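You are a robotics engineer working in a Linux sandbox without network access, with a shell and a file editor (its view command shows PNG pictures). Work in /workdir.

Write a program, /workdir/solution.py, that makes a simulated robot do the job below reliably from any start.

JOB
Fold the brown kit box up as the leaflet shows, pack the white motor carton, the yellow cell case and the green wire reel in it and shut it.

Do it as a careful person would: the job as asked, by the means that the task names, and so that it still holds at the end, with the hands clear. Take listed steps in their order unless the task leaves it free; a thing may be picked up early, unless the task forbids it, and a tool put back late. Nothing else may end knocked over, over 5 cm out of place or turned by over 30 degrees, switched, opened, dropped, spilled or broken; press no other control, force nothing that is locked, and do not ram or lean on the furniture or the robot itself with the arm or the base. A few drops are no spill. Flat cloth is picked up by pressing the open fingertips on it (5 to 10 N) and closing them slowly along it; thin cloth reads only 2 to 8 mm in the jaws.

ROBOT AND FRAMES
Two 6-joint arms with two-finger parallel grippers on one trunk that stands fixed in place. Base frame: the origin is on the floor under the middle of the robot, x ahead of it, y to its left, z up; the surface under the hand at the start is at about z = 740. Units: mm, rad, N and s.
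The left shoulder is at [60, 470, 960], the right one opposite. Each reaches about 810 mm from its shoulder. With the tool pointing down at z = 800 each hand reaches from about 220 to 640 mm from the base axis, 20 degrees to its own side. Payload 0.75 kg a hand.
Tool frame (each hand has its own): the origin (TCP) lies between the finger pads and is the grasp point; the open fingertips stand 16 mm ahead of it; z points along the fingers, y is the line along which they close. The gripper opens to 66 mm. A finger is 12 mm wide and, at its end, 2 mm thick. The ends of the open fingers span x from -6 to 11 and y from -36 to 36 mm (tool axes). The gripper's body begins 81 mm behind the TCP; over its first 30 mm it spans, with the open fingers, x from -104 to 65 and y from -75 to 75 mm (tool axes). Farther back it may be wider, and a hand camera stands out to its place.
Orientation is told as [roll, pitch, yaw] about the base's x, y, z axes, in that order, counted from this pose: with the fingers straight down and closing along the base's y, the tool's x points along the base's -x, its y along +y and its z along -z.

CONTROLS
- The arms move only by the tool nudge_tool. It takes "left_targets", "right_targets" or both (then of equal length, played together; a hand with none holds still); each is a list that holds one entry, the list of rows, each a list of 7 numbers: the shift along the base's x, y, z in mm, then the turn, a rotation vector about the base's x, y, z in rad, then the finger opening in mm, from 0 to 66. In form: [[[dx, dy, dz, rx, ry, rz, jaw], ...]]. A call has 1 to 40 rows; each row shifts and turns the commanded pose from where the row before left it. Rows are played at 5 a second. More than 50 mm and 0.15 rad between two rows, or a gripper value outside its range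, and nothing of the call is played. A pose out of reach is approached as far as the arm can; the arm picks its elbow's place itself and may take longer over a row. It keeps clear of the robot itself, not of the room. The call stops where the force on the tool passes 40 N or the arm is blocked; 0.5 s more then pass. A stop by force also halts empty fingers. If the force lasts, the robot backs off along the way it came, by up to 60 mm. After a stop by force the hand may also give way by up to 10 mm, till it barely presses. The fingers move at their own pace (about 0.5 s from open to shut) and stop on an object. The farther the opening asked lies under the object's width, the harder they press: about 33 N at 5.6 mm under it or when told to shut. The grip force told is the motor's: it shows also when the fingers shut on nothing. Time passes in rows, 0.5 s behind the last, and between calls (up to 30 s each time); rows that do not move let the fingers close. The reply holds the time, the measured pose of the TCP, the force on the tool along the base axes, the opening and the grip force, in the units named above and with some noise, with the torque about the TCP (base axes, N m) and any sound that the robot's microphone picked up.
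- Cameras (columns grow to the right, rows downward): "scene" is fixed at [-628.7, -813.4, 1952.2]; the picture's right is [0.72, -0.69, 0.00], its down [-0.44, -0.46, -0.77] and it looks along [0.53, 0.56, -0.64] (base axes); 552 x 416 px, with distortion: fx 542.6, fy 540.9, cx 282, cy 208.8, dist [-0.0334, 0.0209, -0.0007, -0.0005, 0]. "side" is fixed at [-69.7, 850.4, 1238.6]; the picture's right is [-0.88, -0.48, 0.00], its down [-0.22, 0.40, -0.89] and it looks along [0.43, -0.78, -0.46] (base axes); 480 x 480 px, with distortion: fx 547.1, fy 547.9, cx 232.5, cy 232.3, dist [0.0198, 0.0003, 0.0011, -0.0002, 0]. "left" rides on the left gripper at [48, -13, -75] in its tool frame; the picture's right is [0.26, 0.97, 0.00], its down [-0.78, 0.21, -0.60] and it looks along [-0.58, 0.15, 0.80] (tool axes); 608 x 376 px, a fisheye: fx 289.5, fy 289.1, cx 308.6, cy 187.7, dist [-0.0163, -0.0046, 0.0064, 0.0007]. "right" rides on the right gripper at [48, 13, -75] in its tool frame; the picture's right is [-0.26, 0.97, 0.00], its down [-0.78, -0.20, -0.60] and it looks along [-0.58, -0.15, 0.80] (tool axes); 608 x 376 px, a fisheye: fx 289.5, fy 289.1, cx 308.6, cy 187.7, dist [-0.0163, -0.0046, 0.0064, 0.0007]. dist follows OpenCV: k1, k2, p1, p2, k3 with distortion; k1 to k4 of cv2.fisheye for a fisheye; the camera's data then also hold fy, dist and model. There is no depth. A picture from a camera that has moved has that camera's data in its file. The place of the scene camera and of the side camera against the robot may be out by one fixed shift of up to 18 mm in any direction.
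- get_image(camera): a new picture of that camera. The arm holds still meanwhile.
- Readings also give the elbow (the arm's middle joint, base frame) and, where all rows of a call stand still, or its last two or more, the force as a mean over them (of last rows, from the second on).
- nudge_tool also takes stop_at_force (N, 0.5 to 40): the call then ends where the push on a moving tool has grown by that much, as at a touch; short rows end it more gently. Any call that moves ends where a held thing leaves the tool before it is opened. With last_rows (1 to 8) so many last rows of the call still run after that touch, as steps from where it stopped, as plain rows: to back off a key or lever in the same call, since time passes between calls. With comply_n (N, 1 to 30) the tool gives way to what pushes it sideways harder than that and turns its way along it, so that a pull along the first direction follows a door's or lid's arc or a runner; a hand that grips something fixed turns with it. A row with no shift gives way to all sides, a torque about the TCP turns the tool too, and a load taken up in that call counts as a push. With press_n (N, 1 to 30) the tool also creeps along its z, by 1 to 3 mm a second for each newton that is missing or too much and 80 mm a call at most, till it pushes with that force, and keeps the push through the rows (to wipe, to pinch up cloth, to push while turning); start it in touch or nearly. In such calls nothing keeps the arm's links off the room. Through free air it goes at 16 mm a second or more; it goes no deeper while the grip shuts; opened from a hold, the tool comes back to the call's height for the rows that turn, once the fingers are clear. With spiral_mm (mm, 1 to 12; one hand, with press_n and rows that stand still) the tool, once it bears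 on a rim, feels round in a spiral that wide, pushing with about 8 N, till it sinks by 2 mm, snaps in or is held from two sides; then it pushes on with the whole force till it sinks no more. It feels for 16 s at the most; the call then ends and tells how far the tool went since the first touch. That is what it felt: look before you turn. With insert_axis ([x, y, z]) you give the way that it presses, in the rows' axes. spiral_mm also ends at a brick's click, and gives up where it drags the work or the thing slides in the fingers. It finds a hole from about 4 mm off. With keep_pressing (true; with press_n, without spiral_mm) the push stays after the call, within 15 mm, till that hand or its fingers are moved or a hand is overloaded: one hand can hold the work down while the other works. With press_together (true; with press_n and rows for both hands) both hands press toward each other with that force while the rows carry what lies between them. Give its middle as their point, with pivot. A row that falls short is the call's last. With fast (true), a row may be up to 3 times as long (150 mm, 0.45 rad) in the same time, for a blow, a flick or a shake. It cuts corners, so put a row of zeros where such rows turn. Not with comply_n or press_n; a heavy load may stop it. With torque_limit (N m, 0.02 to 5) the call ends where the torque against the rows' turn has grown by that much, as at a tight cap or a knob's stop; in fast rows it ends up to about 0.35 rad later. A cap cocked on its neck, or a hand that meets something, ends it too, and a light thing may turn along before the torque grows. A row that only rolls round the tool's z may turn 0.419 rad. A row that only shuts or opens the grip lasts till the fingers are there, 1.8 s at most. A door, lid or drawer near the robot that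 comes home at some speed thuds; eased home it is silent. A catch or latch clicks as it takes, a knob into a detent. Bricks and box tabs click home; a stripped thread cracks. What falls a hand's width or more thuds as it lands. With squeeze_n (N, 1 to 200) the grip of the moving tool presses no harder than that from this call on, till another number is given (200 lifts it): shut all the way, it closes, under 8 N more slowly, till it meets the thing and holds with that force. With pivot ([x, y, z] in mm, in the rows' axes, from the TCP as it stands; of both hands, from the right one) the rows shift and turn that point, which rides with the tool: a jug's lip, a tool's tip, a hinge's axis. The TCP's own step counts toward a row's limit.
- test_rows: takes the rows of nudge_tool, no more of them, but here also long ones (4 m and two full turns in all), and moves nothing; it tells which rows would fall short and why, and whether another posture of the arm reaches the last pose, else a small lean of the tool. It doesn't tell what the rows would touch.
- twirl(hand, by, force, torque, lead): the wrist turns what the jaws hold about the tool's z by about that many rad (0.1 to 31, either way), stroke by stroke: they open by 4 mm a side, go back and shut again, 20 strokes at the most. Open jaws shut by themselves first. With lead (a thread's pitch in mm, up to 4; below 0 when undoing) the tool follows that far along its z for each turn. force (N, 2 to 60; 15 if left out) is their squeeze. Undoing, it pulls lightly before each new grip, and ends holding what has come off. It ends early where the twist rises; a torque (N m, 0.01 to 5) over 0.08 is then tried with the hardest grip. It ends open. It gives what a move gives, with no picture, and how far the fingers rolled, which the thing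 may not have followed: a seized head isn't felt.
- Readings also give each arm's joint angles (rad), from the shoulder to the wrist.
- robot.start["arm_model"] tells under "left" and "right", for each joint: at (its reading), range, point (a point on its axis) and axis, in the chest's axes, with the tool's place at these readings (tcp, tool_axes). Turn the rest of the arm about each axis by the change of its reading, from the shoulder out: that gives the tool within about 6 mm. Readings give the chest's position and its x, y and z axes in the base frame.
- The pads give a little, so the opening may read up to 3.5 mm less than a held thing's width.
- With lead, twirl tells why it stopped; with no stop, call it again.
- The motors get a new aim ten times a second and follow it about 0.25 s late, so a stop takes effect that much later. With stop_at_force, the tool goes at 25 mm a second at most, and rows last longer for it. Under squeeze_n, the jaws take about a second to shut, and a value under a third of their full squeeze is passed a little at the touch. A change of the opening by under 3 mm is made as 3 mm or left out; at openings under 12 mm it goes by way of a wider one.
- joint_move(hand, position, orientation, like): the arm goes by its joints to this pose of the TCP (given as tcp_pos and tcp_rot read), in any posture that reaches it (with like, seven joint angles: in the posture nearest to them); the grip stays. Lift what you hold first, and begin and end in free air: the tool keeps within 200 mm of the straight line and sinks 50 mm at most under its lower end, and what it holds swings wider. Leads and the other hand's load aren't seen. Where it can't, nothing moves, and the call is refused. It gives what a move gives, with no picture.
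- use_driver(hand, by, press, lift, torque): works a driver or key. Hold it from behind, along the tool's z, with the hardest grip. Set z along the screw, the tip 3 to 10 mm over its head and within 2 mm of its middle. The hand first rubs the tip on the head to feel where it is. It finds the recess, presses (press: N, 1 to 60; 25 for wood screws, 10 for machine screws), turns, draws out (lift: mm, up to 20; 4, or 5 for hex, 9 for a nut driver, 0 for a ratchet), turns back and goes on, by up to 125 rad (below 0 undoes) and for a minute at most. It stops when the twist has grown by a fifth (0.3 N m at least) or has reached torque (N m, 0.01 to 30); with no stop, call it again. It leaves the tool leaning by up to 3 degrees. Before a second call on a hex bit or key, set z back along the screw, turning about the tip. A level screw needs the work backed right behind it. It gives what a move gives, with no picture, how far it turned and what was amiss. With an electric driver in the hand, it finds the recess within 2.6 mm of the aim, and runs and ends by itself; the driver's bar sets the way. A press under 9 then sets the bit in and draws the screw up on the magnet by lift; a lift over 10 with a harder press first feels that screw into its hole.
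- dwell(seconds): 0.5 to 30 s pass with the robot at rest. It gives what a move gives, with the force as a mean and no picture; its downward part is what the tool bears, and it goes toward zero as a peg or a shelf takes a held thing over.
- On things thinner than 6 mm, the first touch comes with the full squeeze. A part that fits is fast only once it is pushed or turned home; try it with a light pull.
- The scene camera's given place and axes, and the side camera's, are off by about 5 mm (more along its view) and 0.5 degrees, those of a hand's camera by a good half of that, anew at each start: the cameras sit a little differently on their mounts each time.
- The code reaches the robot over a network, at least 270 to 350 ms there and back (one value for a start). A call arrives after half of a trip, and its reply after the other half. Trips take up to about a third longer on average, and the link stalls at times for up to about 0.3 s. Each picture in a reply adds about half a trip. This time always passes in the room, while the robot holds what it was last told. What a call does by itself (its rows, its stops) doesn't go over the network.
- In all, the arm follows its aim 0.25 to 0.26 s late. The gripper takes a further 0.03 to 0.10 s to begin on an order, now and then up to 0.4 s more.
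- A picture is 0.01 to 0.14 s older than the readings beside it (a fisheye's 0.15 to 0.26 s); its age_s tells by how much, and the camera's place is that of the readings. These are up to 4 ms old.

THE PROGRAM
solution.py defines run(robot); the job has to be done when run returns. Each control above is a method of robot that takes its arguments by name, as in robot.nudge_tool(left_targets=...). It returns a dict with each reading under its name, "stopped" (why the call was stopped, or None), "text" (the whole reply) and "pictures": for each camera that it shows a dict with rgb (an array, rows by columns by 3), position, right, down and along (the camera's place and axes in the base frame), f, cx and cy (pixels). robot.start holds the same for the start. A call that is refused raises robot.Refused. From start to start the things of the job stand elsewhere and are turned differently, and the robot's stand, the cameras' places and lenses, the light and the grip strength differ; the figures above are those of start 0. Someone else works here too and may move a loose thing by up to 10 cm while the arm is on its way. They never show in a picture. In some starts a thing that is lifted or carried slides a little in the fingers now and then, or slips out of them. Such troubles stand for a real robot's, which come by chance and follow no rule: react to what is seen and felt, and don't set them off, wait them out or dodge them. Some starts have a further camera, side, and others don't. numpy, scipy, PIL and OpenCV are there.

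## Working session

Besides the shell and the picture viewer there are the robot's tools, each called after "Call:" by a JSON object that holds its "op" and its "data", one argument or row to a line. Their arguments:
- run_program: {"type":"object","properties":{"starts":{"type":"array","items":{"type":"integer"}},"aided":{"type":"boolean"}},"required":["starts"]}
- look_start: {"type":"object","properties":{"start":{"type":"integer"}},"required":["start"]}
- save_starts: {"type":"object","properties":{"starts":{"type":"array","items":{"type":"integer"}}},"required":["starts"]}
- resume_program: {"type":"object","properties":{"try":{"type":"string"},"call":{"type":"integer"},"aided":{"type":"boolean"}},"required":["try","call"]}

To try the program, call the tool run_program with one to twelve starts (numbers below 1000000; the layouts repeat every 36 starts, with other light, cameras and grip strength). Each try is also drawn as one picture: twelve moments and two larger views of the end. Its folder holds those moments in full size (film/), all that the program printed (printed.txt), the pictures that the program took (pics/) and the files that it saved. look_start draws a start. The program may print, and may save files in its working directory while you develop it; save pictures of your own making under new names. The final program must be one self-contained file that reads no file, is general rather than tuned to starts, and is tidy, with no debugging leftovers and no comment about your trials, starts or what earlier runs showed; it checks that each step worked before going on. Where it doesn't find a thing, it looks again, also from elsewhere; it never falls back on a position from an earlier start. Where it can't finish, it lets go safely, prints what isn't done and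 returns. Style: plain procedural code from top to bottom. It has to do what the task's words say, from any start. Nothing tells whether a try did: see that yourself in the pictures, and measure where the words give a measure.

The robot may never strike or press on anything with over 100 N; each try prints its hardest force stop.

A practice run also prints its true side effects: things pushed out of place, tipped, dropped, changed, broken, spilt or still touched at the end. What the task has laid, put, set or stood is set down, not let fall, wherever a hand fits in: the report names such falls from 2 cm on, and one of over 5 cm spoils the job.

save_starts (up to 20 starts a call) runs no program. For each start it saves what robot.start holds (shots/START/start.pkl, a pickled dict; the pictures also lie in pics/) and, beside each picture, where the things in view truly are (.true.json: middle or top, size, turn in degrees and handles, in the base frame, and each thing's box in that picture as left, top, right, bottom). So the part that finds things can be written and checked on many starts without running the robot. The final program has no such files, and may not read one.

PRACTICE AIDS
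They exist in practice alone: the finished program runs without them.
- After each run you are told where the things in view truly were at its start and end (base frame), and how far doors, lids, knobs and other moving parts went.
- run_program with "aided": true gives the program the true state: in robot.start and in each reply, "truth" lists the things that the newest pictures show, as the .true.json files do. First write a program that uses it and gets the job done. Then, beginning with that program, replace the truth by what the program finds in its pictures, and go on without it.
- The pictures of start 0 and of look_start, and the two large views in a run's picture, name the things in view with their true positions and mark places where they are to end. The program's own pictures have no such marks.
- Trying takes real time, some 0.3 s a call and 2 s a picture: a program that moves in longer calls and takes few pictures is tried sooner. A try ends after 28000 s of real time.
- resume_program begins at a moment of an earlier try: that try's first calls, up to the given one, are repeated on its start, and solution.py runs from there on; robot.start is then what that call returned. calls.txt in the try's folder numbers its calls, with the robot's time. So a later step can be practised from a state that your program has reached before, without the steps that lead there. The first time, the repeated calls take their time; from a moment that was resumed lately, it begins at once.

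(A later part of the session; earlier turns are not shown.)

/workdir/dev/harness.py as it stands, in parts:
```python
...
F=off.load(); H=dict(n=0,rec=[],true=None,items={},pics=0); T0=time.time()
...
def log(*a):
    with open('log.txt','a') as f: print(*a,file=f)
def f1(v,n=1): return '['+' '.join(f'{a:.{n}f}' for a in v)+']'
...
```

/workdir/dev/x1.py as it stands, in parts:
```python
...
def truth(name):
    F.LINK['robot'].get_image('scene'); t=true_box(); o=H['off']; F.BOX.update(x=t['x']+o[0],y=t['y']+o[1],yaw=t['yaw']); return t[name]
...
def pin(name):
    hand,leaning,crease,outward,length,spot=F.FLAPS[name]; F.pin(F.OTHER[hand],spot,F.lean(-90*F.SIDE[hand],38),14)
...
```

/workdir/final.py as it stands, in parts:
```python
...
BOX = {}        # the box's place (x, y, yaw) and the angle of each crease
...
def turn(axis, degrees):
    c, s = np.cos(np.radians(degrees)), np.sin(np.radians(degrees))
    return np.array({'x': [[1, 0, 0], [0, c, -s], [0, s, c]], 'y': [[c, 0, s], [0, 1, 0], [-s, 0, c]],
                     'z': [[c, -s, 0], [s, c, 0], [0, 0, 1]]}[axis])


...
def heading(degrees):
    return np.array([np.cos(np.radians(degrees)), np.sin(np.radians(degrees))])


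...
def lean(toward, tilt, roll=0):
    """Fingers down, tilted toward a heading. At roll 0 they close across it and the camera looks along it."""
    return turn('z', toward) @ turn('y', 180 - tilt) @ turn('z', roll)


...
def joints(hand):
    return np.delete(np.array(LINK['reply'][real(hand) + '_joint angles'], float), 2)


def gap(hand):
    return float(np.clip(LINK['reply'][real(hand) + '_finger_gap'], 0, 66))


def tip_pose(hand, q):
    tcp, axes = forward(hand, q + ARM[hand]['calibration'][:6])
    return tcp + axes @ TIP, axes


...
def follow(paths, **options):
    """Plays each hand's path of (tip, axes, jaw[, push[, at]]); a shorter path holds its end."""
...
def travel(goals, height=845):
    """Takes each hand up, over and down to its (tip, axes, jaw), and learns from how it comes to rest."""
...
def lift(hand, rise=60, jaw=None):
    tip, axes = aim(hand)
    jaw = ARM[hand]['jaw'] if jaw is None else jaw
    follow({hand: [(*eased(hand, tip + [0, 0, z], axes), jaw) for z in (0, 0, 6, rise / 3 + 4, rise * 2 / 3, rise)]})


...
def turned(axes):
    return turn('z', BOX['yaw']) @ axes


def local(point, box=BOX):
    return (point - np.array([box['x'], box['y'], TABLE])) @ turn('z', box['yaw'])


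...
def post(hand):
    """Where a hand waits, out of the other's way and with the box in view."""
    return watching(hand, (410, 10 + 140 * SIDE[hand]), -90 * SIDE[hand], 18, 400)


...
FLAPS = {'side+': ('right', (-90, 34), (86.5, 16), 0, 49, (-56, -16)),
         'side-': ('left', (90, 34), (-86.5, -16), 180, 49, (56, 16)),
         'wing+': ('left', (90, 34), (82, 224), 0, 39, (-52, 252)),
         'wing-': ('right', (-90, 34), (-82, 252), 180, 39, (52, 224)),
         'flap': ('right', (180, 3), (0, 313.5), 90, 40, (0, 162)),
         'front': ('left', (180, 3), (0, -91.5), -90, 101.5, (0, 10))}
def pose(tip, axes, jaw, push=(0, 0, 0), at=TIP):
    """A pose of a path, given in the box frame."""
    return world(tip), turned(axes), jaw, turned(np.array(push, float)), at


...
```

View /workdir/start0/pics/000_scene.png

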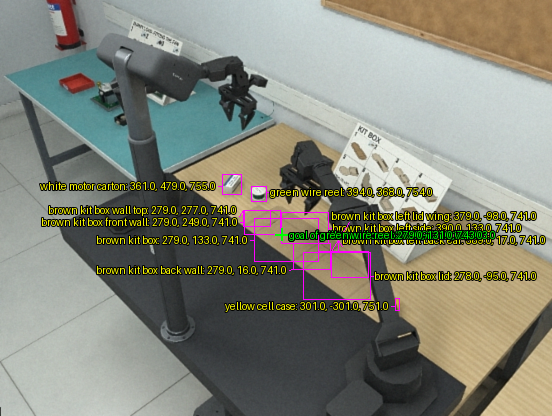

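```bash
cd /workdir; cat src/p3_see.py; cat dev/p6_old.txt
```

```text
# ---------------------------------------------------------------- the box as a model of hinged panels

def cut_blank():
    """For each panel: parent, hinge point, hinge axis, outline, and its edges (o free, h hinge, c cut, - unused)."""
    panels = {
        'base': (None, None, None, [(86.5, -91.5), (86.5, 91.5), (-86.5, 91.5), (-86.5, -91.5)], '----'),
        'front': ('base', (0, -91.5), (-1, 0), [(87.5, -91.5), (-87.5, -91.5), (-87.5, -140.5), (87.5, -140.5)],
                  'hc-c'),
        'top': ('front', (0, -140.5), (-1, 0), [(83, -140.5), (-83, -140.5), (-83, -147.4), (83, -147.4)], '----'),
        'inner': ('top', (0, -147.4), (-1, 0),
                  [(83, -147.4), (-83, -147.4), (-80, -193), (-64, -193), (-63, -196), (-31, -196), (-30, -193),
                   (30, -193), (31, -196), (63, -196), (64, -193), (80, -193)], '-oo-o-o-o-oo'),
        'back': ('base', (0, 91.5), (1, 0), [(-87.5, 91.5), (87.5, 91.5), (87.5, 140.6), (-87.5, 140.6)], 'hc-c'),
        'lid': ('back', (0, 140.6), (1, 0), [(-82, 140.2), (82, 140.2), (82, 313.5), (-82, 313.5)], 'h---'),
        'flap': ('lid', (0, 313.5), (1, 0), [(-76, 313.5), (76, 313.5), (66, 353.7), (-66, 353.7)], 'hooo')}
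    for s, end in ((1, '+'), (-1, '-')):
        for name, parent, point, axis, outline, edges in (
                ('side', 'base', (86.5, 0), (0, -1), [(86.5, 88), (86.5, -88), (135.5, -88), (135.5, 88)], 'h-o-'),
                ('front ear', 'side' + end, (0, -88), (-1, 0),
                 [(133.5, -87.3), (89.5, -87.3), (89.5, -147.5), (122.5, -147.5), (133.5, -127)], 'hcooo'),
                ('back ear', 'side' + end, (0, 88), (1, 0),
                 [(89.5, 88), (134, 88), (134, 126), (122.5, 144.5), (89.5, 144.5)], 'hoooc'),
                ('wing', 'lid', (82, 0), (0, -1),
                 [(82, 304), (82, 147), (95, 151), (110.5, 167.5), (122.5, 190), (122.5, 293)], 'h-oooo')):
            outline = [(s * x, y) for x, y in outline]
            if s < 0:
                outline, edges = outline[1::-1] + outline[:1:-1], edges[0] + edges[:0:-1]
            panels[name + end] = (parent, (s * point[0], point[1]), (axis[0], s * axis[1]), outline, edges)
    return panels


def edge_marks():
    """Points along the blank's edges: their panel, flat place, outward normal and kind of edge."""
    lines = [('top', (80, -147), (-80, -147), 'h'), ('front', (80, -140), (-80, -140), 'h'),
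             ('base', (30, -84.6), (64, -84.6), 'c'), ('base', (-64, -84.6), (-30, -84.6), 'c')]
    for name, (_, _, _, outline, edges) in PANELS.items():
        lines += [(name, a, b, kind) for a, b, kind in zip(outline, outline[1:] + outline[:1], edges) if kind != '-']
    marks = []
    for name, a, b, kind in lines:
        along = np.subtract(b, a)
        count = max(1, int(np.linalg.norm(along) / 8))
        marks += [(list(PANELS).index(name), np.r_[a + along * (i + 0.5) / count, 0],
                   unit([along[1], -along[0], 0]), kind) for i in range(count)]
    return [np.array(column) for column in zip(*marks)]


def panel_map():
    """The flat blank at 1 mm a cell, about cell (400, 400): each cell holds its panel's number, or 255."""
    cells = np.full((800, 800), 255, np.uint8)
    for number, panel in enumerate(PANELS.values()):
        cv2.fillPoly(cells, [np.int32(np.round(panel[3])) + 400], number)
    return cells


PANELS = cut_blank()
MARK_PANEL, MARK_AT, MARK_OUT, MARK_KIND = edge_marks()
PANEL_MAP = panel_map()


def placed(box):
    """For each panel the rotation and the shift that take its flat middle plane to the base frame."""
    tilted = turn('x', box.get('roll', 0)) @ turn('y', box.get('pitch', 0))
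    frames = {'base': (tilted @ turn('z', box['yaw']), np.array([box['x'], box['y'], TABLE + 1.5 + box.get('z', 0)]))}
    for name, (parent, point, axis, _, _) in list(PANELS.items())[1:]:
        axes, origin = frames[parent]
        fold, point = rotation(np.r_[axis, 0] * np.radians(box.get(name, 0))), np.r_[point, 0]
        frames[name] = axes @ fold, origin + axes @ (point - fold @ point)
    return [np.array(column) for column in zip(*frames.values())]


def world(point):
    return turn('z', BOX['yaw']) @ np.asarray(point, float) + [BOX['x'], BOX['y'], TABLE]


def turned(axes):
    return turn('z', BOX['yaw']) @ axes


def local(point, box=BOX):
    return (point - np.array([box['x'], box['y'], TABLE])) @ turn('z', box['yaw'])


# ---------------------------------------------------------------- pictures

def nominal_mount(hand):
    """The camera's place and axes in the tool frame; in the mirrored world its axes are mirrored too."""
    real = SIDE[hand] * LINK['mirror']
    flip = np.diag([1, LINK['mirror'], 1])
    return flip @ [48.2, -12.85 * real, -75.1], flip @ turn('z', 90 - 14.85 * real) @ turn('x', -36.62)


def camera_pose(hand, q, calibration):
    """Where the camera truly is: the calibration holds six joint offsets and the mount's shift and turn."""
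    tcp, tool = forward(hand, q + calibration[:6])
    place, axes = nominal_mount(hand)
    return tcp + tool @ (place + calibration[6:9]), tool @ rotation(calibration[9:]) @ axes


def project(view, points):
    ray = (points - view['eye']) @ view['axes']
    radius = np.hypot(ray[..., 0], ray[..., 1]) + 1e-9
    angle = np.minimum(np.arctan2(radius, ray[..., 2]), 1.5)
    scale = angle * np.polyval(np.r_[view['dist'][::-1], 1], angle ** 2) / radius
    return ray[..., :2] * scale[..., None] * view['focal'] + view['centre']


def sample(image, pixels):
    """The image at these pixels; zero outside it."""
    grid = np.float32(pixels).reshape(len(pixels), -1, 2)
    return cv2.remap(image, grid, None, cv2.INTER_LINEAR).reshape(pixels.shape[:-1] + image.shape[2:])


def table_points(xs, ys, z=TABLE):
    return np.stack(np.meshgrid(xs, ys, [z], indexing='ij'), -1)[:, :, 0]


def make_view(hand, picture):
    """A picture with its camera's pose, its colours against the table's, and its edge filters."""
    flip = np.diag([1, LINK['mirror'], 1])
    place, axes = nominal_mount(hand)
    tool = flip @ np.array([picture['right'], picture['down'], picture['along']]).T @ axes.T
    q = inverse(hand, flip @ picture['position'] - tool @ place, tool, ARM[hand]['q'])
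    view = {'hand': hand, 'q': q, 'dist': np.array(picture['dist']), 'focal': (picture['f'], picture['fy']),
            'centre': (picture['cx'], picture['cy'])}
    view['eye'], view['axes'] = camera_pose(hand, q, ARM[hand]['calibration'])

    logs = np.log(np.float32(picture['rgb']) + 4)
    red, green, blue = cv2.split(cv2.GaussianBlur(logs, (0, 0), 0.9))
    colours = np.dstack([(red + green + blue) / 3, red - blue, red + blue - 2 * green])
    if 'table' not in ARM[hand]:
        seen = sample(colours, project(view, table_points(np.arange(300, 560, 8), np.arange(-460, 500, 8))))
        ARM[hand]['table'] = np.median(seen[seen[..., 0] > np.percentile(seen[..., 0], 98) - 0.7], 0)
    view['light'], view['warmth'], view['hue'] = cv2.split(np.float32(colours - ARM[hand]['table']))

    brightest = ARM[hand]['brightest'] = np.maximum(ARM[hand]['brightest'], view['light'] + view['warmth'])
    view['clear'] = cv2.erode(np.float32(brightest > -0.9), np.ones((9, 9)), borderValue=0)
    brown = np.float32((np.abs(view['warmth']) < 0.22) & (view['light'] > -1.1))
    view['brown'] = cv2.erode(cv2.morphologyEx(brown, cv2.MORPH_CLOSE, np.ones((7, 7))), np.ones((9, 9))) * view['clear']

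    def derivative(image, blur, dx, dy):
        return cv2.Sobel(cv2.GaussianBlur(image, (0, 0), blur), -1, dx, dy, ksize=3) / (8 if dx + dy == 1 else 4)

    light = logs.mean(2)
    view['slopes'] = np.dstack([derivative(image, blur, *order) for image, blur in ((light, 0.8), (view['hue'], 1.3))
                                for order in ((1, 0), (0, 1))])
    view['bends'] = np.dstack([derivative(light, 1.2, *order) for order in ((2, 0), (1, 1), (0, 2))])
    return view


# ---------------------------------------------------------------- finding the box in pictures

def visible_marks(view, box):
    """The edge marks that no panel hides: their numbers, their places on their panels, and whether they lie flat."""
    axes, origins = placed(box)
    own = axes[MARK_PANEL]
    points = np.einsum('nij,nj->ni', own, MARK_AT) + origins[MARK_PANEL]
    to_eye = np.einsum('nji,nj->ni', own, view['eye'] - points)
    flat = (np.einsum('nj,j->n', own[:, :, 2], axes[0, :, 2]) > 0.995) & (points[:, 2] < origins[0, 2] + 25)
    fold = np.array([box.get(name, 0) for name in PANELS])[MARK_PANEL]
    face = np.sign(to_eye[:, 2])
    outline = (MARK_KIND == 'o') | (MARK_KIND == 'c') & ~flat
    spots = MARK_AT.copy()
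    spots[:, 2] = face * np.where(outline & ((to_eye * MARK_OUT).sum(1) > 0), -1.0, 1.5)
    inside = (MARK_KIND == 'h') & (face > 0)
    spots -= MARK_OUT * (inside * 1.5 * np.tan(np.radians(np.clip(fold, 0, 110)) / 2))[:, None]
    spots += MARK_OUT * ((MARK_KIND == 'c') & flat & (MARK_PANEL > 0))[:, None]
    points = np.einsum('nij,nj->ni', own, spots) + origins[MARK_PANEL]
    eyes = np.einsum('pji,pj->pi', axes, view['eye'] - origins)[:, None]
    ends = np.einsum('pji,pnj->pni', axes, points - origins[:, None])
    share = eyes[..., 2:] / (eyes[..., 2:] - ends[..., 2:] + 1e-9)
    cells = np.clip(eyes + share * (ends - eyes) + 400.5, 0, 799).astype(int)
    numbers = np.arange(len(PANELS))[:, None]
    hidden = (PANEL_MAP[cells[..., 1], cells[..., 0]] == numbers) & (numbers != MARK_PANEL)
    hidden &= (share[..., 0] > 0) & (share[..., 0] < 1)
    keep = np.flatnonzero(~hidden.any(0))
    return keep, spots[keep], flat[keep], np.abs(fold[keep]) > 12


def mark_pixels(view, frames, keep, spots):
    axes, origins = frames
    return project(view, np.einsum('nij,nj->ni', axes[MARK_PANEL[keep]], spots) + origins[MARK_PANEL[keep]])


def edge_search(view, box, reach):
    """How much the picture looks like each mark's edge, at steps of up to reach pixels across that edge."""
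    keep, spots, flat, folded = visible_marks(view, box)
    frames, out, kind = placed(box), MARK_OUT[keep], MARK_KIND[keep][:, None]
    pixels = mark_pixels(view, frames, keep, spots)
    along = mark_pixels(view, frames, keep, spots + np.cross([0, 0, 1], out)) - pixels
    across = unit(along[:, ::-1] * [1, -1])
    across *= np.where(((mark_pixels(view, frames, keep, spots + out) - pixels) * across).sum(1) < 0, -1, 1)[:, None]
    steps = np.arange(-reach, reach + 0.1, 0.5 if reach < 10 else 1.0)
    line = pixels[:, None] + steps[:, None] * across[:, None]
    patch = line[:, :, None] + np.linspace(-4, 4, 5)[:, None] * along[:, None, None]
    slopes, bends = sample(view['slopes'], patch).mean(2), sample(view['bends'], patch).mean(2)
    nx, ny = across[:, :1], across[:, 1:]
    step = (slopes[..., 0] * nx + slopes[..., 1] * ny) / 0.04
    hue = -(slopes[..., 2] * nx + slopes[..., 3] * ny) / 0.011
    groove = (bends[..., 0] * nx * nx + 2 * bends[..., 1] * nx * ny + bends[..., 2] * ny * ny) / 0.01
    lying = np.where(kind == 'o', 0.5 * np.minimum(np.abs(step), 1.6) + 0.7 * np.clip(hue, -1, 1)
                     + 0.2 * np.clip(step, -1, 1), np.clip(groove / np.where(kind == 'h', 1, 2.5), -1, 1.3))
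    raised = np.minimum(np.abs(step), 1.1) + 0.3 * np.clip(hue, 0, 1)
    plain = flat[:, None] | (kind == 'h') & ~folded[:, None]
    valid = np.where(plain, sample(view['brown'], line), sample(view['clear'], line)) > 0.9
    use = (valid.mean(1) > 0.5) & (np.linalg.norm(along, axis=1) > 0.25)
    return {'keep': keep[use], 'spots': spots[use], 'pixels': pixels[use], 'across': across[use], 'steps': steps,
            'match': (np.where(plain, lying, raised) * valid)[use]}


def fit_box(views, box, spread, reaches=(12, 6, 3)):
    """Draws the model's edges onto the pictures'. spread tells which of the box's numbers may change, and how far.

    Returns the box, the information matrix of those numbers, and how many marks found their edge of how many in view.
    """
    names, prior = list(spread), np.array(list(spread.values()), float) ** -2
    first = np.array([box.get(name, 0.0) for name in names])
    values = first.copy()

    def with_values(numbers):
        return {**box, **dict(zip(names, numbers))}

    for reach in reaches:
        searches = [edge_search(view, with_values(values), reach) for view in views]
        match, steps = np.concatenate([s['match'] for s in searches]), searches[0]['steps']

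        def shifts(numbers):
            frames = placed(with_values(numbers))
            return np.concatenate([((mark_pixels(view, frames, s['keep'], s['spots']) - s['pixels']) * s['across']).sum(1)
                                   for view, s in zip(views, searches)])

        slope = np.array([shifts(values + 0.1 * e) / 0.1 for e in np.eye(len(names))]).T
        liking = np.exp(4 * np.minimum(match, 1.1) + 1.5 * match) * (match > 0.15)
        move = np.zeros(len(names))
        for width in np.repeat([0.55 * reach, 0.4 * reach, 0.3 * reach], 3):
            miss = steps - (slope @ move)[:, None]
            weights = liking * np.exp(-0.5 * (miss / width) ** 2)
            total = weights.sum(1) + 1e-9
            sure = total / (total + 12 * width / (steps[1] - steps[0]))
            mean = (weights * miss).sum(1) / total
            variance = (weights * miss ** 2).sum(1) / total - mean ** 2
            trust = sure / (0.15 * variance + 0.25 + (0.25 * width) ** 2)
            information = slope.T @ (trust[:, None] * slope)
            move += np.linalg.solve(information + np.diag(prior),
                                    slope.T @ (trust * mean) - prior * (values + move - first))
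        values = values + move
    return with_values(values), information, sure.sum(), len(sure)


def blank_guesses(views):
    """Likely places of the flat blank, which is a shade darker and less yellow than the table; the best first."""
    xs, ys = np.arange(-160, 1000, 5), np.arange(-700, 760, 5)
    grid = table_points(xs, ys)
    card, weight = 0, 0.05
    for view in views:
        pixels = project(view, grid)
        known = sample(view['brown'], pixels)
        shade = sample(cv2.GaussianBlur(view['hue'] / 0.08 - view['light'] / 0.2, (0, 0), 1), pixels) * known
        shade -= cv2.GaussianBlur(shade, (0, 0), 7) / (cv2.GaussianBlur(known, (0, 0), 7) + 1e-3)
        share = known * (400 / np.linalg.norm(grid - view['eye'], axis=-1)) ** 4
        card, weight = card + share * np.clip(shade, -0.3, 0.3), weight + share
    blank = np.float32(PANEL_MAP < 255)
    for x, y, _ in MARK_AT[MARK_KIND != 'o']:
        cv2.circle(blank, (int(x) + 400, int(y) + 400), 5, 1.7, -1)
    blank = cv2.GaussianBlur(blank, (0, 0), 6) - cv2.GaussianBlur(blank, (0, 0), 35)
    around = table_points(np.arange(-400, 401, 5), np.arange(-400, 401, 5), 0)
    peaks = []
    for yaw in range(0, 360, 3):
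        shape = sample(blank, (around @ turn('z', yaw))[..., :2] + 400)
        _, score, _, (column, row) = cv2.minMaxLoc(cv2.matchTemplate(np.float32(card / weight), shape, cv2.TM_CCORR))
< truncated lines 271-280 >
...or."""
    spread = {'x': 30, 'y': 30, 'z': 12, 'roll': 3, 'pitch': 3, 'yaw': 5}
    starts = [{**box, 'x': box['x'] + dx, 'y': box['y'] + dy} for dx, dy in ((0, 0), (14, 0), (-14, 0), (0, 14), (0, -14))]
    return max((fit_box([view], start, spread, (22, 12, 6, 3)) for start in starts), key=lambda fit: fit[2])


# ---------------------------------------------------------------- folding

WORK = {'x': 408.0, 'y': 85.0, 'yaw': 180.0}    # where both hands reach every crease of the flat blank
TRAY = {'x': 450.0, 'y': 15.0, 'yaw': 90.0}     # where the tray is packed and shut, its lid toward the robot

# For each flap: the hand that starts it, a point of its crease, its outward heading, its length, the hand's heading
# against that one, and how far inside the crease the inner finger stands.
FLAPS = {'side+': ('left', (86.5, -55), 0, 49, 90, 8), 'side-': ('left', (-86.5, -55), 180, 49, -90, 8),
         'wing+': ('right', (82, 255), 0, 39, -90, 8), 'wing-': ('right', (-82, 255), 180, 39, 90, 8),
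         'flap': ('right', (0, 313.5), 90, 40, 90, 8), 'inner': ('left', (0, -147.4), -90, 45.1, -90, 3)}


def pose(tip, axes, jaw, push=(0, 0, 0), at=TIP):
    """A pose of a path, given in the box frame."""
    return world(tip), turned(axes), jaw, turned(np.array(push, float)), at


def lies_at(goal, mm, degrees):
    return max(abs(BOX['x'] - goal['x']), abs(BOX['y'] - goal['y'])) < mm and abs(wrapped(BOX['yaw'] - goal['yaw'])) < degrees


def drag_blank(attempt):
    """Slides the blank to the work place under the shut fingertips of both hands."""
    def finger(hand, spot, z, force=0, drag=(0, 0, 0)):
        leant = eased(hand, world([*spot, z]), turned(lean(100 * SIDE[hand], 10, 90 * SIDE[hand])))
        return (*leant, 0, force * (0.55 * np.array(drag) - [0, 0, 1]))

    def awkward(hand, spot):
        """Prefers the middle of the bottom or of the lid, over the table and within easy reach."""
        tip = world([*spot, 0])
        far = np.hypot(*(tip - shoulder(hand))[:2])
        return abs(spot[0]) + abs(spot[1] - 87 + 122 * SIDE[hand]) + 5 * max(0, 330 - tip[0]) + 3 * max(0, far - 590)

    spots = {hand: min(((x, y) for x in range(-60, 61, 15) for y in ys), key=lambda spot: awkward(hand, spot))
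             for hand, ys in (('left', (-35, -65, -115)), ('right', (150, 180, 210)))}
    for hand in SIDE:
        travel({hand: finger(hand, spots[hand], 25)})
    follow({hand: [finger(hand, spots[hand], *key) for key in ((14,), (7,), (3, 3), (3, 6), (3, 6))] for hand in SIDE},
           squeeze_n=200)
    paths = {hand: [] for hand in SIDE}
    for place in poses_between(dict(BOX), WORK):
        before = {hand: world([*spots[hand], 3]) for hand in SIDE}
        BOX.update(place)
        for hand in SIDE:
            paths[hand].append(finger(hand, spots[hand], 3, 6, unit(world([*spots[hand], 3]) - before[hand])))
    follow({hand: paths[hand] + paths[hand][-1:] * 2 + [finger(hand, spots[hand], z) for z in (3, 12, 40, 70)]
            for hand in SIDE})


def pin(hand, spot, axes, force):
    """Holds the blank down with shut fingertips."""
    travel({hand: pose([*spot, 25], axes, 0)})
    follow({hand: [pose([*spot, z], axes, 0, (0, 0, -push))
                   for z, push in ((14, 0), (7, 0), (3, 0), (3, 4), (3, 8), (3, force), (3, force))]}, squeeze_n=200)


def prise_up(name, attempt):
    """Starts a flat flap: one finger holds the card inside the crease, the other pad lifts the flap by its edge."""
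    hand, crease, outward, length, toward, inset = FLAPS[name]
    frame, origin = turn('z', outward), np.r_[crease, 1.5]
    upright, bias = lean(toward, 8 if name == 'side-' else 5), (-0.7, -1.2, 0)[attempt % 3]

    def at(x, z, apart, tilt, jaw, push=0):
        """The inner fingertip x outside the crease and z above it, the hand rolled about it by tilt."""
        rolled = frame @ turn('y', -tilt - bias)
        half, axes = rolled @ [apart / 2, 0, 0], rolled @ upright
        return pose(origin + frame @ [x, 0, z] + half, axes, min(jaw, 66), (0, 0, -push), TIP - axes.T @ half)

    def held(least):
        """How far apart the fingers are and where the inner one stands, if they still hold the flap."""
        if gap(hand) < least:
            raise Trouble(f'the {name} panel slipped from the fingers')
        tip, axes = tip_pose(hand, joints(hand))
        across = axes[:, 1] @ turned(frame)
        return gap(hand), ((local(tip) - origin) @ frame - np.sign(across[0]) * across * gap(hand) / 2)[0]

    # Bring the outer finger against the edge, pinch, and roll the edge off the table.
    g, x = length + inset + 2, -inset - 5
    travel({hand: at(x + 6, 14, g, -5, g + 6)})
    follow({hand: [at(x + 6, z, g, -5, g + 6) for z in (9, 6, 4)]
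            + [at(x + out, 3.2, g, -5, g + out, 2) for out in (6, 3.5, 1, 0, 0)]}, squeeze_n=200)
    level = -np.degrees(3 / g) - 0.3
    follow({hand: [at(x, 1.5, g, level, jaw, push) for jaw, push in ((g, 5), (g, 10), (g, 14))]
            + [at(x, 1.5, g, tilt, length - 8, 14) for tilt in (level, level, -2, -0.5, 2, 5)]}, squeeze_n=7)
    g, x = held(length - 5)
    follow({hand: [at(x - 1, 1.5, g, tilt, length - 10, 14) for tilt in (8, 12, 16, 20, 24)]}, squeeze_n=11)

    # The edge now stays a little off the table: take it deeper on the pad and lever the flap well up.
    g, x = held(length - 7)
    width = length * heading(10)[0]
    wide = min(66, width + inset + 8)
    anew = x + max(g + 1.5 - length, 0) / heading(24)[0] + width + 6 - wide
    follow({hand: [at(x, 1.5, g, tilt, g + 3, 10) for tilt in (18, 13, 9)] + [at(x, 3, g, 9, g + 3)]
            + [at(x - (wide - g) / 2, 5, wide, 9, wide)] * 2
            + [at(anew, z, wide, -1.5, wide, push) for z, push in ((6, 0), (5, 0), (3, 0), (1.5, 5), (1.5, 10), (1.5, 14))]},
           squeeze_n=200)
    follow({hand: [at(anew, 1.5, wide, -1.5, width - 12, 14)] * 3}, squeeze_n=12)
    g, x = held(width - 9)
    follow({hand: [at(x, 1.5, g, tilt, width - 12, 14) for tilt in np.linspace(-1.5, 48, 11)[1:]]})
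    BOX[name] = 14 if name == 'inner' else 26
    g, x = held(width - 9)
    follow({hand: [at(x, 1.5, g, tilt, g + 3, 10) for tilt in (42, 36, 30, 24)] + [at(x, 3, g, 20, g + 8)]
            + [at(x - 4, z, g + 10, tilt, g + 14) for z, tilt in ((6, 16), (6, 12), (20, 6), (45, 0), (70, 0))]},
           squeeze_n=200)


def overbend(angle):
    """How far a crease has to be bent to come to rest at this angle."""
    return angle / 0.6 + 12


def push_over(name, peak):
    """Bends a started flap over to the peak angle with one pad, while the other hand holds the blank."""
    _, crease, outward, length, _, _ = FLAPS[name]
    frame, origin = turn('z', outward), np.r_[crease, 1.5]
    if name == 'flap':
        hand, axes = 'right', lean(180, 3)
        pin('left', (0, 150), lean(90, 38), 14)
    else:
        middle = 0 if name.startswith('side') else 238
        hand = 'left' if name in ('side-', 'wing+') else 'right'
        axes, origin[1] = lean(90 * SIDE[hand], 34), middle - 20 * SIDE[hand]
        pin(OTHER[hand], (-52 * np.sign(crease[0]), middle + 20 * SIDE[hand]), lean(-90 * SIDE[hand], 38), 14)
    corner = 5 * np.hypot(*axes[:2, 2])

    def at(angle, clear=0, share=1, rise=0, depth=8):
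        """The outer pad on the flap at this angle, or clear outside it, with a share of the force that it takes."""
        (c, s), arm, apart = heading(angle), length - depth, np.interp(angle, [40, 95], [64, 18])
        if angle < 90:
            x, z = length * c + 1.5 * s, length * s - 1.5 * c - depth
            push = [-share * max((1.25 * angle + 22) / length, 2.5), 0, 0]
        else:
            x, z = arm * c + 1.5 * s, arm * s - 1.5 * c
            force = share * ((1.25 * angle + 22) / arm + (length > 45) * np.interp(angle, [125, 145], [0, 8]))
            push = [-force * s, 0, force * c]
        return pose(origin + frame @ [x + clear - apart / 2, 0, z + corner + rise], axes, apart, frame @ push,
                    TIP + axes.T @ frame @ [apart / 2, 0, 0])

    travel({hand: at(26, 10, 0, 25)})
    upright = min(peak, 100)
    back = min(peak - 5, 95) if peak > 130 else 0.6 * peak
    follow({hand: [at(26, *key, 10) for key in ((10, 0, 12), (10, 0, 3), (9, 0, 0), (5, 0, 0), (2, 0.3, 0), (0, 0.7, 0))]
            + [at(angle, 0, 1, 0, np.interp(angle, [26, 90], [10, 8])) for angle in np.linspace(26, upright, 15)[1:]]
            + [at(angle) for angle in np.r_[upright:min(peak, 130):6, 130:peak:2, peak, peak]]}, squeeze_n=200)
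    LINK['robot'].dwell(seconds=2)
    BOX[name] = 0.6 * (peak - 12)
    BOX.update({ear: -38 for ear in PANELS if PANELS[ear][0] == name})
    follow({hand: [at(angle, 0, (angle - back) / (peak - back)) for angle in np.linspace(peak, back, 9)[1:]]
            + [at(back, clear, 0, rise) for clear, rise in ((6, 0), (10, 2), (11, 12), (11, 30), (11, 55))]})
    lift(OTHER[hand], 70)


def fold_ear(name, peak):
    """Pinches an ear of an upright side wall from above and turns it in."""
    sx, sy = 1 if name[-1] == '+' else -1, -1 if name.startswith('front') else 1
    hand, radius = ('left', 42) if sy < 0 else ('right', 39)
    pin(OTHER[hand], (0, 225 if sy < 0 else -165), lean(100 * sy, 10, 90 * sy), 8)

    def at(angle, jaw, z=30):
        swung = turn('z', angle * sx * sy)
        tip = np.array([86.5 * sx, 88 * sy, 0]) + swung @ [0, sy * radius, z]
        return (*eased(hand, world(tip), turned(swung @ lean(90 * sx * sy, 0))), jaw)

    first = np.clip(BOX[name], -25, 90)
    travel({hand: at(first, 56, 70)})
    follow({hand: [at(first, 56, z) for z in (55, 42, 30, 30)] + [at(first, jaw) for jaw in (30, 0, 0, 0)]}, squeeze_n=200)
    if not 1 < gap(hand) < 8:
        raise Trouble(f'the {name} panel is not between the fingers')
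    follow({hand: [at(angle, 0) for angle in np.r_[np.linspace(first, peak, 24)[1:], peak]]})
    LINK['robot'].dwell(seconds=2)
    BOX[name] = 88
    follow({hand: [at(angle, 0) for angle in np.linspace(peak, 88, 9)[1:]] + [at(88, 24, z) for z in (30, 30, 45, 65, 90)]})
    lift(OTHER[hand])


def roll_front(attempt):
    """Raises the front wall, rolls its inner wall over the ears and presses its tabs home."""
    def at(inside, z, tilt, apart, inward=0, up=0, jaw=None):
        """The left hand's inner fingertip so far inside the front crease, the hand leaning out by tilt."""
        rolled = turn('x', tilt)
        half, axes = rolled @ [0, apart / 2, 0], rolled @ lean(180, 3)
        return pose([-45, inside - 91.5, z] - half, axes, apart if jaw is None else jaw, (0, inward, up),
                    TIP + axes.T @ half)

    def ridge(z, force=0):
        """The right hand's lower fingertip on the fold over the far tab."""
        axes = lean(225, 37, -90)
        return pose([66, -85.5, z] + 2 * np.sign(axes[2, 1]) * axes[:, 1], axes, 0, (0, 0, -force))

    pin('right', (0, 25), lean(-90, 35, -90), 14)
    travel({'left': at(-120, 12, 31, 0)})
    follow({'left': [at(-118, 6, 31, 0), at(-114, 3, 31, 0), at(-109, 2.5, 31, 0)] + [at(*key) for key in between(
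        [(-105, 2.5, 31, 0, 1, 0), (-98, 6, 33, 0, 3, 0), (-90, 22, 35, 0, 3, 0), (-79, 40, 35, 0, 2, 0),
         (-60, 55, 35, 0, 2, 0), (-38, 63, 35, 0, 1, 0)], 3)]}, squeeze_n=200)
    BOX.update(front=52, top=39, inner=79)
    follow({'left': [at(*key) for key in between(
        [(-38, 63, 35, 0, 1, 0), (-30, 67, 30, 25, 1, 0), (-22, 70, 25, 50, 1, 0), (-22, 70, 25, 50, 1, 0),
         (0, 72, 20, 50, 1, 0), (16, 68, 20, 50, 1, -1), (27, 60, 20, 50, 1, -2), (30, 52, 20, 48, 0, -3),
         (30, 44, 18, 40, 0, -4), (28, 36, 15, 34, 0, -4), (25, 29, 10, 28, 0, -3), (21, 24, 5, 22, 0, -2)], 3)]})
    LINK['heard'] = ''
    follow({'left': [at(inside, z, 0, apart, 0, -3, 0) for inside, z, apart in ((18, 21, 19), (15, 19, 16), (12, 18, 13))]
            + [at(8.4, z, 0, 10, 0, -force, 0) for z, force in ((18, 3), (18, 3), (16, 6), (15, 9), (14, 12), (13, 14))]})
    follow({'left': [at(8.4, 14, 0, 10, 0, -6, 0)] * 2})
    lift('right', 75)
    travel({'right': ridge(75)}, 815)
    follow({'right': [ridge(*key) for key in ((68,), (62,), (58,), (56, 4), (55, 8), (54, 12), (53, 16), (52, 18),
                                              (51, 21), (51, 23), (51, 23))]})
    follow({'left': [at(8.4, z, 0, 10, jaw=14) for z in (14, 14, 14, 17, 20, 20, 20, 20)]})
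    if LINK['heard'].count('click') >= 2:
        BOX.update(front=90, top=90, inner=89)
    follow({'left': [at(8.4, z, 0, 10, jaw=jaw) for z, jaw in ((20, 30), (20, 30), (20, 50), (40, 50), (65, 50), (85, 50))]})
    lift('right')


def on_lid(back, lid, along, outside=0):
    """A point so far along the lid and outside it, with the back wall and the lid at these angles."""
    c, s = heading(back + lid)
    return np.r_[0, [91.5, 1.5] + 49.1 * heading(back) + along * np.array([c, s]) + outside * np.array([s, -c])]


def tipped(point, angle):
    return turn('x', angle) @ np.add(point, [0, 93, 0]) - [0, 93, 0]


def on_front_wall(tilt, z=22, jaw=0, angle=0):
    return pose(tipped([50, -88, z], angle), turn('x', angle) @ lean(180, tilt), jaw)


def take_front_wall(tilt):
    travel({'left': on_front_wall(tilt, 75, 40)})
    follow({'left': [on_front_wall(tilt, z, jaw) for z, jaw in ((58, 40), (40, 40), (28, 40), (22, 40), (22, 20),
                                                                 (22, 0), (22, 0), (22, 0))]}, squeeze_n=200)
    if not 5 < gap('left') < 14:
        raise Trouble('the front wall is not between the fingers')


def leave_front_wall(tilt):
    follow({'left': [on_front_wall(tilt, z, 34) for z in (22, 22, 22, 40, 60, 85)]})


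def raise_lid(attempt):
    """Tips the tray by its front wall so that a finger gets under the lid, and creases back wall and lid upward."""
    def under(angle, back, lid, clear=0):
        tilt = np.interp(angle + back + lid, [30, 80], [45, 35])
        slope = max(angle + back + lid, 114 - tilt)
        edge = tipped(on_lid(back, lid, 173, 1.5), angle)
        return pose(edge + np.r_[-10, (clear + 2) * heading(slope - 90) - 18 * heading(slope)], lean(-105, tilt, 90), 0)

    take_front_wall(4)
    follow({'left': [on_front_wall(4, angle=angle) for angle in np.linspace(0, 22, 8)]})
    travel({'right': under(22, -6, -3, 35)}, 900)
    keys = between([(22, -6, -3, 35), (22, -6, -3, 0), (22, 6, 4, 0), (18, 22, 10, 0), (10, 42, 12, 0), (3, 66, 12, 0),
                    (0, 90, 14, 0), (0, 90, 30, 0), (0, 90, 47, 0)], 4)
    follow({'right': [under(*key) for key in keys], 'left': [on_front_wall(4, angle=key[0]) for key in keys]})
    BOX.update(back=38, lid=18)
    follow({'right': [under(0, *key) for key in between([(90, 47, 0), (72, 34, 0), (52, 20, 0), (44, 18, 45)], 4)]})
    lift('right')
    leave_front_wall(4)


def turn_tray(attempt):
    take_front_wall(20)
    path = []
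    for place in poses_between(dict(BOX), TRAY, 14):
        BOX.update(place)
        path.append(on_front_wall(20))
    follow({'left': path + path[-1:]})
    leave_front_wall(20)
```

```bash
cd /workdir; cat solution.py; cat dev/l.sh; grep -h TRIAL runs/069*/log.txt runs/070*/log.txt runs/071*/log.txt runs/072*/log.txt | cut -c1-210 | tail -60
```

```text
import sys; sys.path.insert(0,'/workdir/dev')
import harness, x1
from harness import F,log
def go():
    for kind,leans in (('side',(20,20)),('wing',(34,15))):
        for i,N in enumerate((5,7,9)): x1.pair(kind,N,leans,go=True)
        x1.pair(kind,7,leans,go=True,more=(20,30,45)); F.travel({h:F.post(h) for h in F.SIDE})
def run(robot): harness.go(robot,'truth',('067',85),go)
# log of a run without free moves: sh dev/l.sh RUN|- [regex] [lo hi]
python - "$@" <<'P'
import sys,glob,re
d=sorted(glob.glob('/workdir/runs/*'))[-1] if sys.argv[1]=='-' else glob.glob("/workdir/runs/*"+sys.argv[1].replace("/","_start")+("" if "/" in sys.argv[1] else "_*"))[0]
pat=sys.argv[2] if len(sys.argv)>2 else '.'; lo=int(sys.argv[3]) if len(sys.argv)>3 else 0; hi=int(sys.argv[4]) if len(sys.argv)>4 else 99999; print('==',d[14:])
for l in open(d+'/log.txt'):
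    w=l.split()
    if not w or not re.search(pat,l) or (w[0].isdigit() and (not lo<=int(w[0])<=hi or (w[1]=='go' and 'go' not in pat and 'stopped' not in l and 'REFUSED' not in l))): continue
    print(re.sub(r'\.0\b','',l.rstrip()).replace('the force on the tool passed its limit','force')[:230])
P
TRIAL side+ N7 lean34 roll6 down0,-2 g60: (42.7,3,8.5) F6,-6 -> 7.4 [3 -1 2]
TRIAL side+ N7 lean34 roll6 down0,-2 g60: (44.2,2,8.6) F3,-9 -> 8.6 [2 -1 1]
TRIAL side+ N7 lean34 roll6 down0,-2 g60: (44.9,1,9.1) F6,-8 -> 8.1 [1 -1 1]
TRIAL side+ N7 lean15 roll6 down0,-2 g60: (45.3,2,8.3) F7,-8 -> 8.9 [1 -1 1]
TRIAL side+ N7 lean15 roll6 down0,-2 g60: (45.5,2,8.8) F7,-8 -> 9.2 [1 -0 1]
TRIAL side+ N7 lean15 roll6 down0,-2 g60: (44.6,2,8.1) F7,-8 -> 8.7 [1 -0 1]
TRIAL side+ N7 lean34 roll6 down0,-2 g60: (49.4,-3,0.8) F7,6|(48.4,-2,0.8) F12,-0|(47.1,-3,3.4) F-0,-7|(29.7,5,18.6) F-3,-5 -> 0.2 [1 -0 1]
TRIAL side+ N7 lean34 roll6 down0,-2 g60: (50.3,-1,1.1) F8,6|(47.9,-1,1.2) F12,-1|(46.7,-0,1.7) F1,-8|(44.5,4,9.4) F6,-8|8.9 then (30.2,8,21.1) F-0,-4 -> 0.0 [1 -1 1]
TRIAL side+ N7 lean15 roll6 down0,-2 g60: (47.3,-1,1.4) F9,5|(46.7,0,1.2) F13,-1|(47.1,1,1.7) F8,-6|(45.5,2,8.3) F6,-9|9.3 then (44.9,3,9.8) F6,-9|10.8 then (26.0,11,21.5) F-1,-5 -> -0.0 [1 -1 1]
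TRIAL side+ bias 0 sq 7 in 7 lean None: (-14,5.1)(52,-1,-1.0)|(-14,5.2)(52,-0,-1.0)|(-16,2.4)(33,-0,9.2) -> 0.0 rest 0.1 [2 0 0]
TRIAL side+ bias 0 sq 7 in 7 lean None: (-26,9.5)(40,-1,2.2)|(-25,6.1)(33,-1,-0.2)|(-16,2.0)(24,-2,7.8) -> 0.7 rest 0.7 [13 1 -1]
TRIAL side+ bias -1.5 sq 7 in 7 lean None: (-20,8.2)(45,-1,-0.6)|(-20,7.2)(44,-1,-1.2)|(-20,2.3)(39,-0,8.6) -> 11.1 rest 0.0 [7 -1 -1]
TRIAL side+ bias 1.5 sq 7 in 7 lean None: (-24,6.8)(42,-2,1.4)|(-25,4.2)(38,-3,-0.7)|(-19,2.1)(27,-1,9.7) -> 0.1 rest 0.1 [9 -1 -1]
TRIAL side+ bias 0 sq 7 in 5 lean None: (-24,8.5)(41,-3,1.0)|(-18,4.4)(39,-4,-1.2)|(-15,1.8)(25,-2,7.6) -> 0.0 rest 0.1 [13 -2 -1]
TRIAL side+ bias 0 sq 5 in 5 lean None: (-26,9.1)(40,1,1.5)|(-28,5.9)(37,-1,-1.0)|(-23,2.5)(25,0,9.1) -> 0.1 rest 0.2 [7 -1 -1]
TRIAL side+ bias 0 sq 10 in 8 lean None: (-26,9.8)(40,-0,2.4)|(-19,4.2)(24,-3,-0.6)|(-18,2.8)(24,-2,8.6) -> -0.0 rest 0.0 [24 -4 -3]
TRIAL side- bias 0 sq 7 in 7 lean None: (-22,7.9)(44,-3,0.4)|(-20,7.1)(42,-4,0.5)|(-16,2.3)(28,-2,8.1) -> 0.7 rest 0.7 [-10 -0 2]
TRIAL side- bias -1.5 sq 7 in 7 lean None: (-22,10.3)(43,-8,1.5)|(-16,7.2)(31,-5,0.6)|(-13,2.0)(27,-3,6.4) -> 0.0 rest 0.0 [-24 -2 4]
TRIAL side- bias 1.5 sq 7 in 7 lean None: (-23,6.6)(43,-4,0.9)|(-24,4.8)(37,-4,-0.3)|(-19,2.8)(24,-4,9.4) -> 0.2 rest 0.2 [-15 -3 3]
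TRIAL side- bias 0 sq 7 in 5 lean None: (-22,8.5)(43,-4,1.3)|(-13,4.0)(30,-4,-0.7)|(-14,3.1)(27,-3,8.4) -> 0.0 rest 0.1 [-21 -3 3]
TRIAL side- bias 0 sq 5 in 5 lean None: (-22,8.2)(43,-5,1.0)|(-23,6.9)(41,-5,0.0)|(-19,2.3)(27,-3,8.3) -> 0.4 rest 0.4 [-10 -2 2]
TRIAL side- bias 0 sq 10 in 8 lean None: (-23,8.0)(42,-4,0.6)|(-18,4.6)(25,-4,-0.5)|(-18,2.1)(24,-4,7.5) -> 0.0 rest 0.0 [-24 -4 4]
TRIAL side N5 lean(20, 20) down2,-2: (47,-1,1.4)(50,1,0.2)|(48,2,6.6)(48,2,7.4)|-> 0.1 0.1 z748 [1 1 0]
TRIAL side N7 lean(20, 20) down2,-2: (48,-1,1.1)(48,1,-0.7)|(49,1,7.9)(48,1,10.7)|-> 0.1 0.1 z750 [-1 -1 0]
TRIAL side N9 lean(20, 20) down2,-2: (44,-1,2.0)(53,1,-0.8)|(48,4,5.9)(49,2,9.5)|-> -0.1 0.0 z749 [1 -1 -0]
TRIAL side N7 lean(20, 20) down2,-2: (47,-1,0.8)(51,1,0.7)|(48,2,5.1)(49,2,11.3)|-> -0.1 0.1 z749 [2 -3 -0]
TRIAL wing N5 lean(34, 15) down2,-2: (39,1,-0.8)(42,-0,0.3)|(42,-4,1.1)(41,-1,9.3)|-> 0.2 0.2 z745 [2 0 -0]
TRIAL wing N7 lean(34, 15) down2,-2: (40,3,-0.0)(42,-0,0.1)|(41,-3,2.4)(42,-0,9.5)|-> 0.1 0.2 z745 [2 1 -0]
TRIAL wing N9 lean(34, 15) down2,-2: (39,1,0.9)(42,-1,-0.1)|(41,-3,3.1)(41,1,11.6)|-> 0.1 0.0 z746 [2 2 -0]
TRIAL wing N7 lean(34, 15) down2,-2: (39,1,-1.2)(43,-0,-0.2)|(41,-4,-0.0)(40,0,8.6)|-> -0.0 0.0 z745 [2 2 -0]
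```

```bash
cd /workdir; cat >> dev/x1.py <<'E'
def roller(name,leanby=34,g=60,Y=None):
    """at(angle, roll, N, clear, dz, down) for the outer pad; tips() reads it back"""
    hand,leaning,crease,outward,length,spot=F.FLAPS[name]
    frame,origin=F.turn('z',outward),np.r_[crease[0],crease[1] if Y is None else Y,1.5]; corner=5*np.sin(np.radians(leanby))
    def at(angle,roll,N=0,clear=0,dz=0,down=0,g=g):
        rolled=frame@F.turn('y',roll); axes=rolled@frame.T@F.lean(leaning[0],leanby); half=rolled@[g/2,0,0]
        c,s=F.heading(angle); x,z=length*c+1.5*s+clear,length*s-1.5*c+dz+corner
        return F.pose(origin+frame@[x,0,z]-half,axes,g,frame@[-N,0,-down],F.TIP+axes.T@half)
    def tips():
        tip,a=F.tip_pose(hand,F.joints(hand)); a=a[:,1]@F.turned(frame); a=a*np.sign(a[0]); c=(F.local(tip)-origin+[0,0,1.5])@frame; o=c+a*F.gap(hand)/2; i=c-a*F.gap(hand)/2
        return f'({o[0]:.1f},{o[1]:.1f},{o[2]-corner:.1f};{i[2]-corner:.0f})'
    return hand,at,tips,length
def rollone(name,N=7,leanby=34,r0=6,inner=4,stops=(8,11,14,17,22),step=1.5,g=60):
    hand,at,tips,L=roller(name,leanby,g); s=[]
    roll=lambda a: r0 if inner is None else min(r0,np.degrees(np.arcsin((inner+3*max(0,1-a/5)-L*np.sin(np.radians(a)))/g)))
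    F.travel({hand:at(0,r0,0,8,22)})
    F.follow({hand:[at(0,r0,0,8,z) for z in (14,8,3)]+[at(0,r0,0,c,-2,1) for c in (5,3,1.5,0)]+[at(0,r0,n,0,-2,1) for n in (.4*N,.8*N,N,N)]+[at(0,r0,N,0,z) for z in (-3,-2,-1,0)]},squeeze_n=200); s.append(tips())
    box=dict(F.BOX); last=0
    for top in stops:
        F.follow({hand:[at(a,roll(a),N) for a in np.r_[last+1:top:step,top]]}); last=top; a=truth(name); new=dict(F.BOX); F.BOX.update(box); s.append(tips()+f'{a:.1f}')
        if a<3: break
    F.follow({hand:[at(last,roll(last),n,c) for c,n in ((0,N/2),(2,0),(6,0))]+[at(last,0,0,12,14)]}); b=truth(name)
    log('TRIAL',name,f'N{N} lean{leanby} r0 {r0} inner {inner}:','|'.join(s),f'rest {b:.1f}',f1([new[k]-box[k] for k in('x','y','yaw')],0)); return b
E
cat > solution.py <<'E'
import sys; sys.path.insert(0,'/workdir/dev')
import harness, x1
from harness import F,log
def go():
    for name in ('side+','wing+'):
        x1.pin(name)
        for kw in (dict(inner=None,leanby=15),dict(inner=4,leanby=15),dict(inner=4,leanby=34),dict(inner=1,leanby=15),dict(inner=None,leanby=15,N=11),dict(inner=4,leanby=15,N=11)):
            if x1.rollone(name,**kw)>3: break
        for h in F.SIDE: F.lift(h,70)
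        F.travel({h:F.post(h) for h in F.SIDE})
def run(robot): harness.go(robot,'truth',('067',85),go)
E
```

```text
(no output)
```

Call:
{"op": "resume_program", "data": {
  "try": "067_start14",
  "call": 85,
  "aided": true
}}

```text
start 14: the program ran to its end; ended at 322 s after 63 calls; force stops 0; side effects: kit box lid is still touched; picture: runs/073_start14/film.png
truly, at the start (base frame, mm): brown kit box middle [398.0, -18.0, 741.0], turned 173.0 degrees; white motor carton middle [512.0, 276.0, 755.0], turned -154.0 degrees; brown kit box inside top [398.0, -20.0, 743.0], turned 173.0 degrees; yellow cell case middle [334.0, -409.0, 751.0], turned -22.0 degrees; green wire reel middle [361.0, 366.0, 754.0], turned 20.0 degrees; brown kit box back wall middle [385.0, -133.0, 741.0], turned to -0.0 degrees (shut 90.0, open 0.0); brown kit box right back ear middle [274.0, -120.0, 741.0], turned to 0.0 degrees (shut 90.0, open 0.0); brown kit box right front ear middle [301.0, 111.0, 741.0], turned to -0.0 degrees (shut 90.0, open 0.0); brown kit box inner wall middle [418.0, 153.0, 741.0], turned to 0.0 degrees (shut 90.0, open 0.0); brown kit box wall top middle [415.0, 125.0, 741.0], turned to -0.0 degrees (shut 90.0, open 0.0); brown kit box front wall middle [411.0, 98.0, 741.0], turned to -0.0 degrees (shut 90.0, open 0.0); brown kit box lid middle [372.0, -244.0, 741.0], turned to 0.0 degrees (shut 90.0, open 0.0); brown kit box right lid wing middle [271.0, -235.0, 741.0], turned to 0.0 degrees (shut 90.0, open 0.0); brown kit box right side middle [288.0, -5.0, 741.0], turned to 0.0 degrees (shut 90.0, open 0.0); brown kit box left back ear middle [495.0, -146.0, 741.0], turned to 0.0 degrees (shut 90.0, open 0.0);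 brown kit box left lid wing middle [472.0, -259.0, 741.0], turned to 0.0 degrees (shut 90.0, open 0.0)
truly, at the end (base frame, mm): brown kit box middle [431.0, 74.0, 742.0], turned -176.0 degrees; white motor carton middle [519.0, 404.0, 755.0], turned -179.0 degrees; brown kit box inside top [431.0, 72.0, 743.0], turned -176.0 degrees; yellow cell case middle [310.0, -429.0, 751.0], turned -1.0 degrees; green wire reel middle [368.0, 402.0, 754.0], turned 35.0 degrees; brown kit box left lid wing middle [549.0, -149.0, 741.0], turned to 0.2 degrees (shut 90.0, open 0.0); brown kit box lid middle [448.0, -153.0, 741.0], turned to 0.0 degrees (shut 90.0, open 0.0); brown kit box lid flap middle [456.0, -259.0, 741.0], turned to 0.2 degrees (shut 90.0, open 0.0); brown kit box back wall middle [440.0, -42.0, 742.0], turned to -0.0 degrees (shut 90.0, open 0.0); brown kit box left back ear middle [550.0, -33.0, 742.0], turned to 0.1 degrees (shut 90.0, open 0.0); brown kit box right lid wing middle [347.0, -163.0, 742.0], turned to 0.2 degrees (shut 90.0, open 0.0); box leaflet middle [707.0, -140.0, 873.0], turned -93.0 degrees; brown kit box right back ear middle [329.0, -49.0, 742.0], turned to 0.1 degrees (shut 90.0, open 0.0); brown kit box left side middle [542.0, 82.0, 742.0], turned to 0.4 degrees (shut 90.0, open 0.0); brown kit box inner wall middle [419.0, 245.0, 742.0], turned to -0.0 degrees (shut 90.0, open 0.0); brown kit box wall top middle [421.0, 218.0, 742.0], turned to -0.0 degrees (shut 90.0, open 0.0)
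truly, parts that move: brown kit box back wall turns from 90 (shut) to 0 (open) degrees: -0 at the start, -0 to 0.1 on the way, -0 at the end; brown kit box right back ear turns from 90 (shut) to 0 (open) degrees: 0 at the start, 0 to 0.1 on the way, 0.1 at the end; brown kit box right front ear turns from 90 (shut) to 0 (open) degrees: -0 at the start, -0 to 0.1 on the way, 0 at the end; brown kit box inner wall turns from 90 (shut) to 0 (open) degrees: 0 at the start, 0 to 0 on the way, -0 at the end; brown kit box wall top turns from 90 (shut) to 0 (open) degrees: -0 at the start, -0 to -0 on the way, -0 at the end; brown kit box front wall turns from 90 (shut) to 0 (open) degrees: -0 at the start, -0 to -0 on the way, 0 at the end; brown kit box lid turns from 90 (shut) to 0 (open) degrees: 0 at the start, 0 to 0 on the way, 0 at the end; brown kit box right lid wing turns from 90 (shut) to 0 (open) degrees: 0 at the start, 0 to 0.2 on the way, 0.2 at the end
trouble the left hand cannot reach the place
```

```bash
cd /workdir; sh dev/l.sh - 'TRIAL|TROUBLE|Error|wall'
```

```text
== 073_start14
TRIAL side+ N7 lean15 r0 6 inner None: (45.8,-0.2,1.1;9)|(45.6,0.9,3;10)2.6 rest 1.2 [1 1 0]
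TRIAL side+ N7 lean15 r0 6 inner 4: (45.5,-1.5,1.4;9)|(44.1,2.1,5.1;3)7|(43.9,1.7,8.4;4)9.6|(43,1.7,10.6;4)12.2|(25,7.8,13.9;5)-0 rest 0 [3 -1 1]
TRIAL side+ N7 lean34 r0 6 inner 4: (47.2,-4.1,1.8;8)|(45.3,-0.8,7.1;4)7.1|(45,-0.1,8.6;3)9.4|(43.6,0.3,10.7;3)11.4|(25.7,2,18.8;9)-0 rest 0 [2 -1 -359]
TRIAL side+ N7 lean15 r0 6 inner 1: (46.6,-0.6,1.7;9)|(46.7,-0.6,7.7;2)8.9|(45.8,-0.7,10.3;3)11.9|(27.5,6.7,14;5)0 rest 0 [1 0 0]
TRIAL side+ N11 lean15 r0 6 inner None: (42.9,-0.1,2.3;10)|(43,1.1,2.7;10)2.4 rest 1.2 [4 1 1]
TRIAL side+ N11 lean15 r0 6 inner 4: (45.5,1.2,1.5;9)|(45,2.7,5.3;4)7.1|(44.7,3.2,7.2;3)8.2|(16.2,12.3,13.1;8)-0 rest 0 [2 -1 1]
TROUBLE the left hand cannot reach the place
wall 64 t 322.1
```

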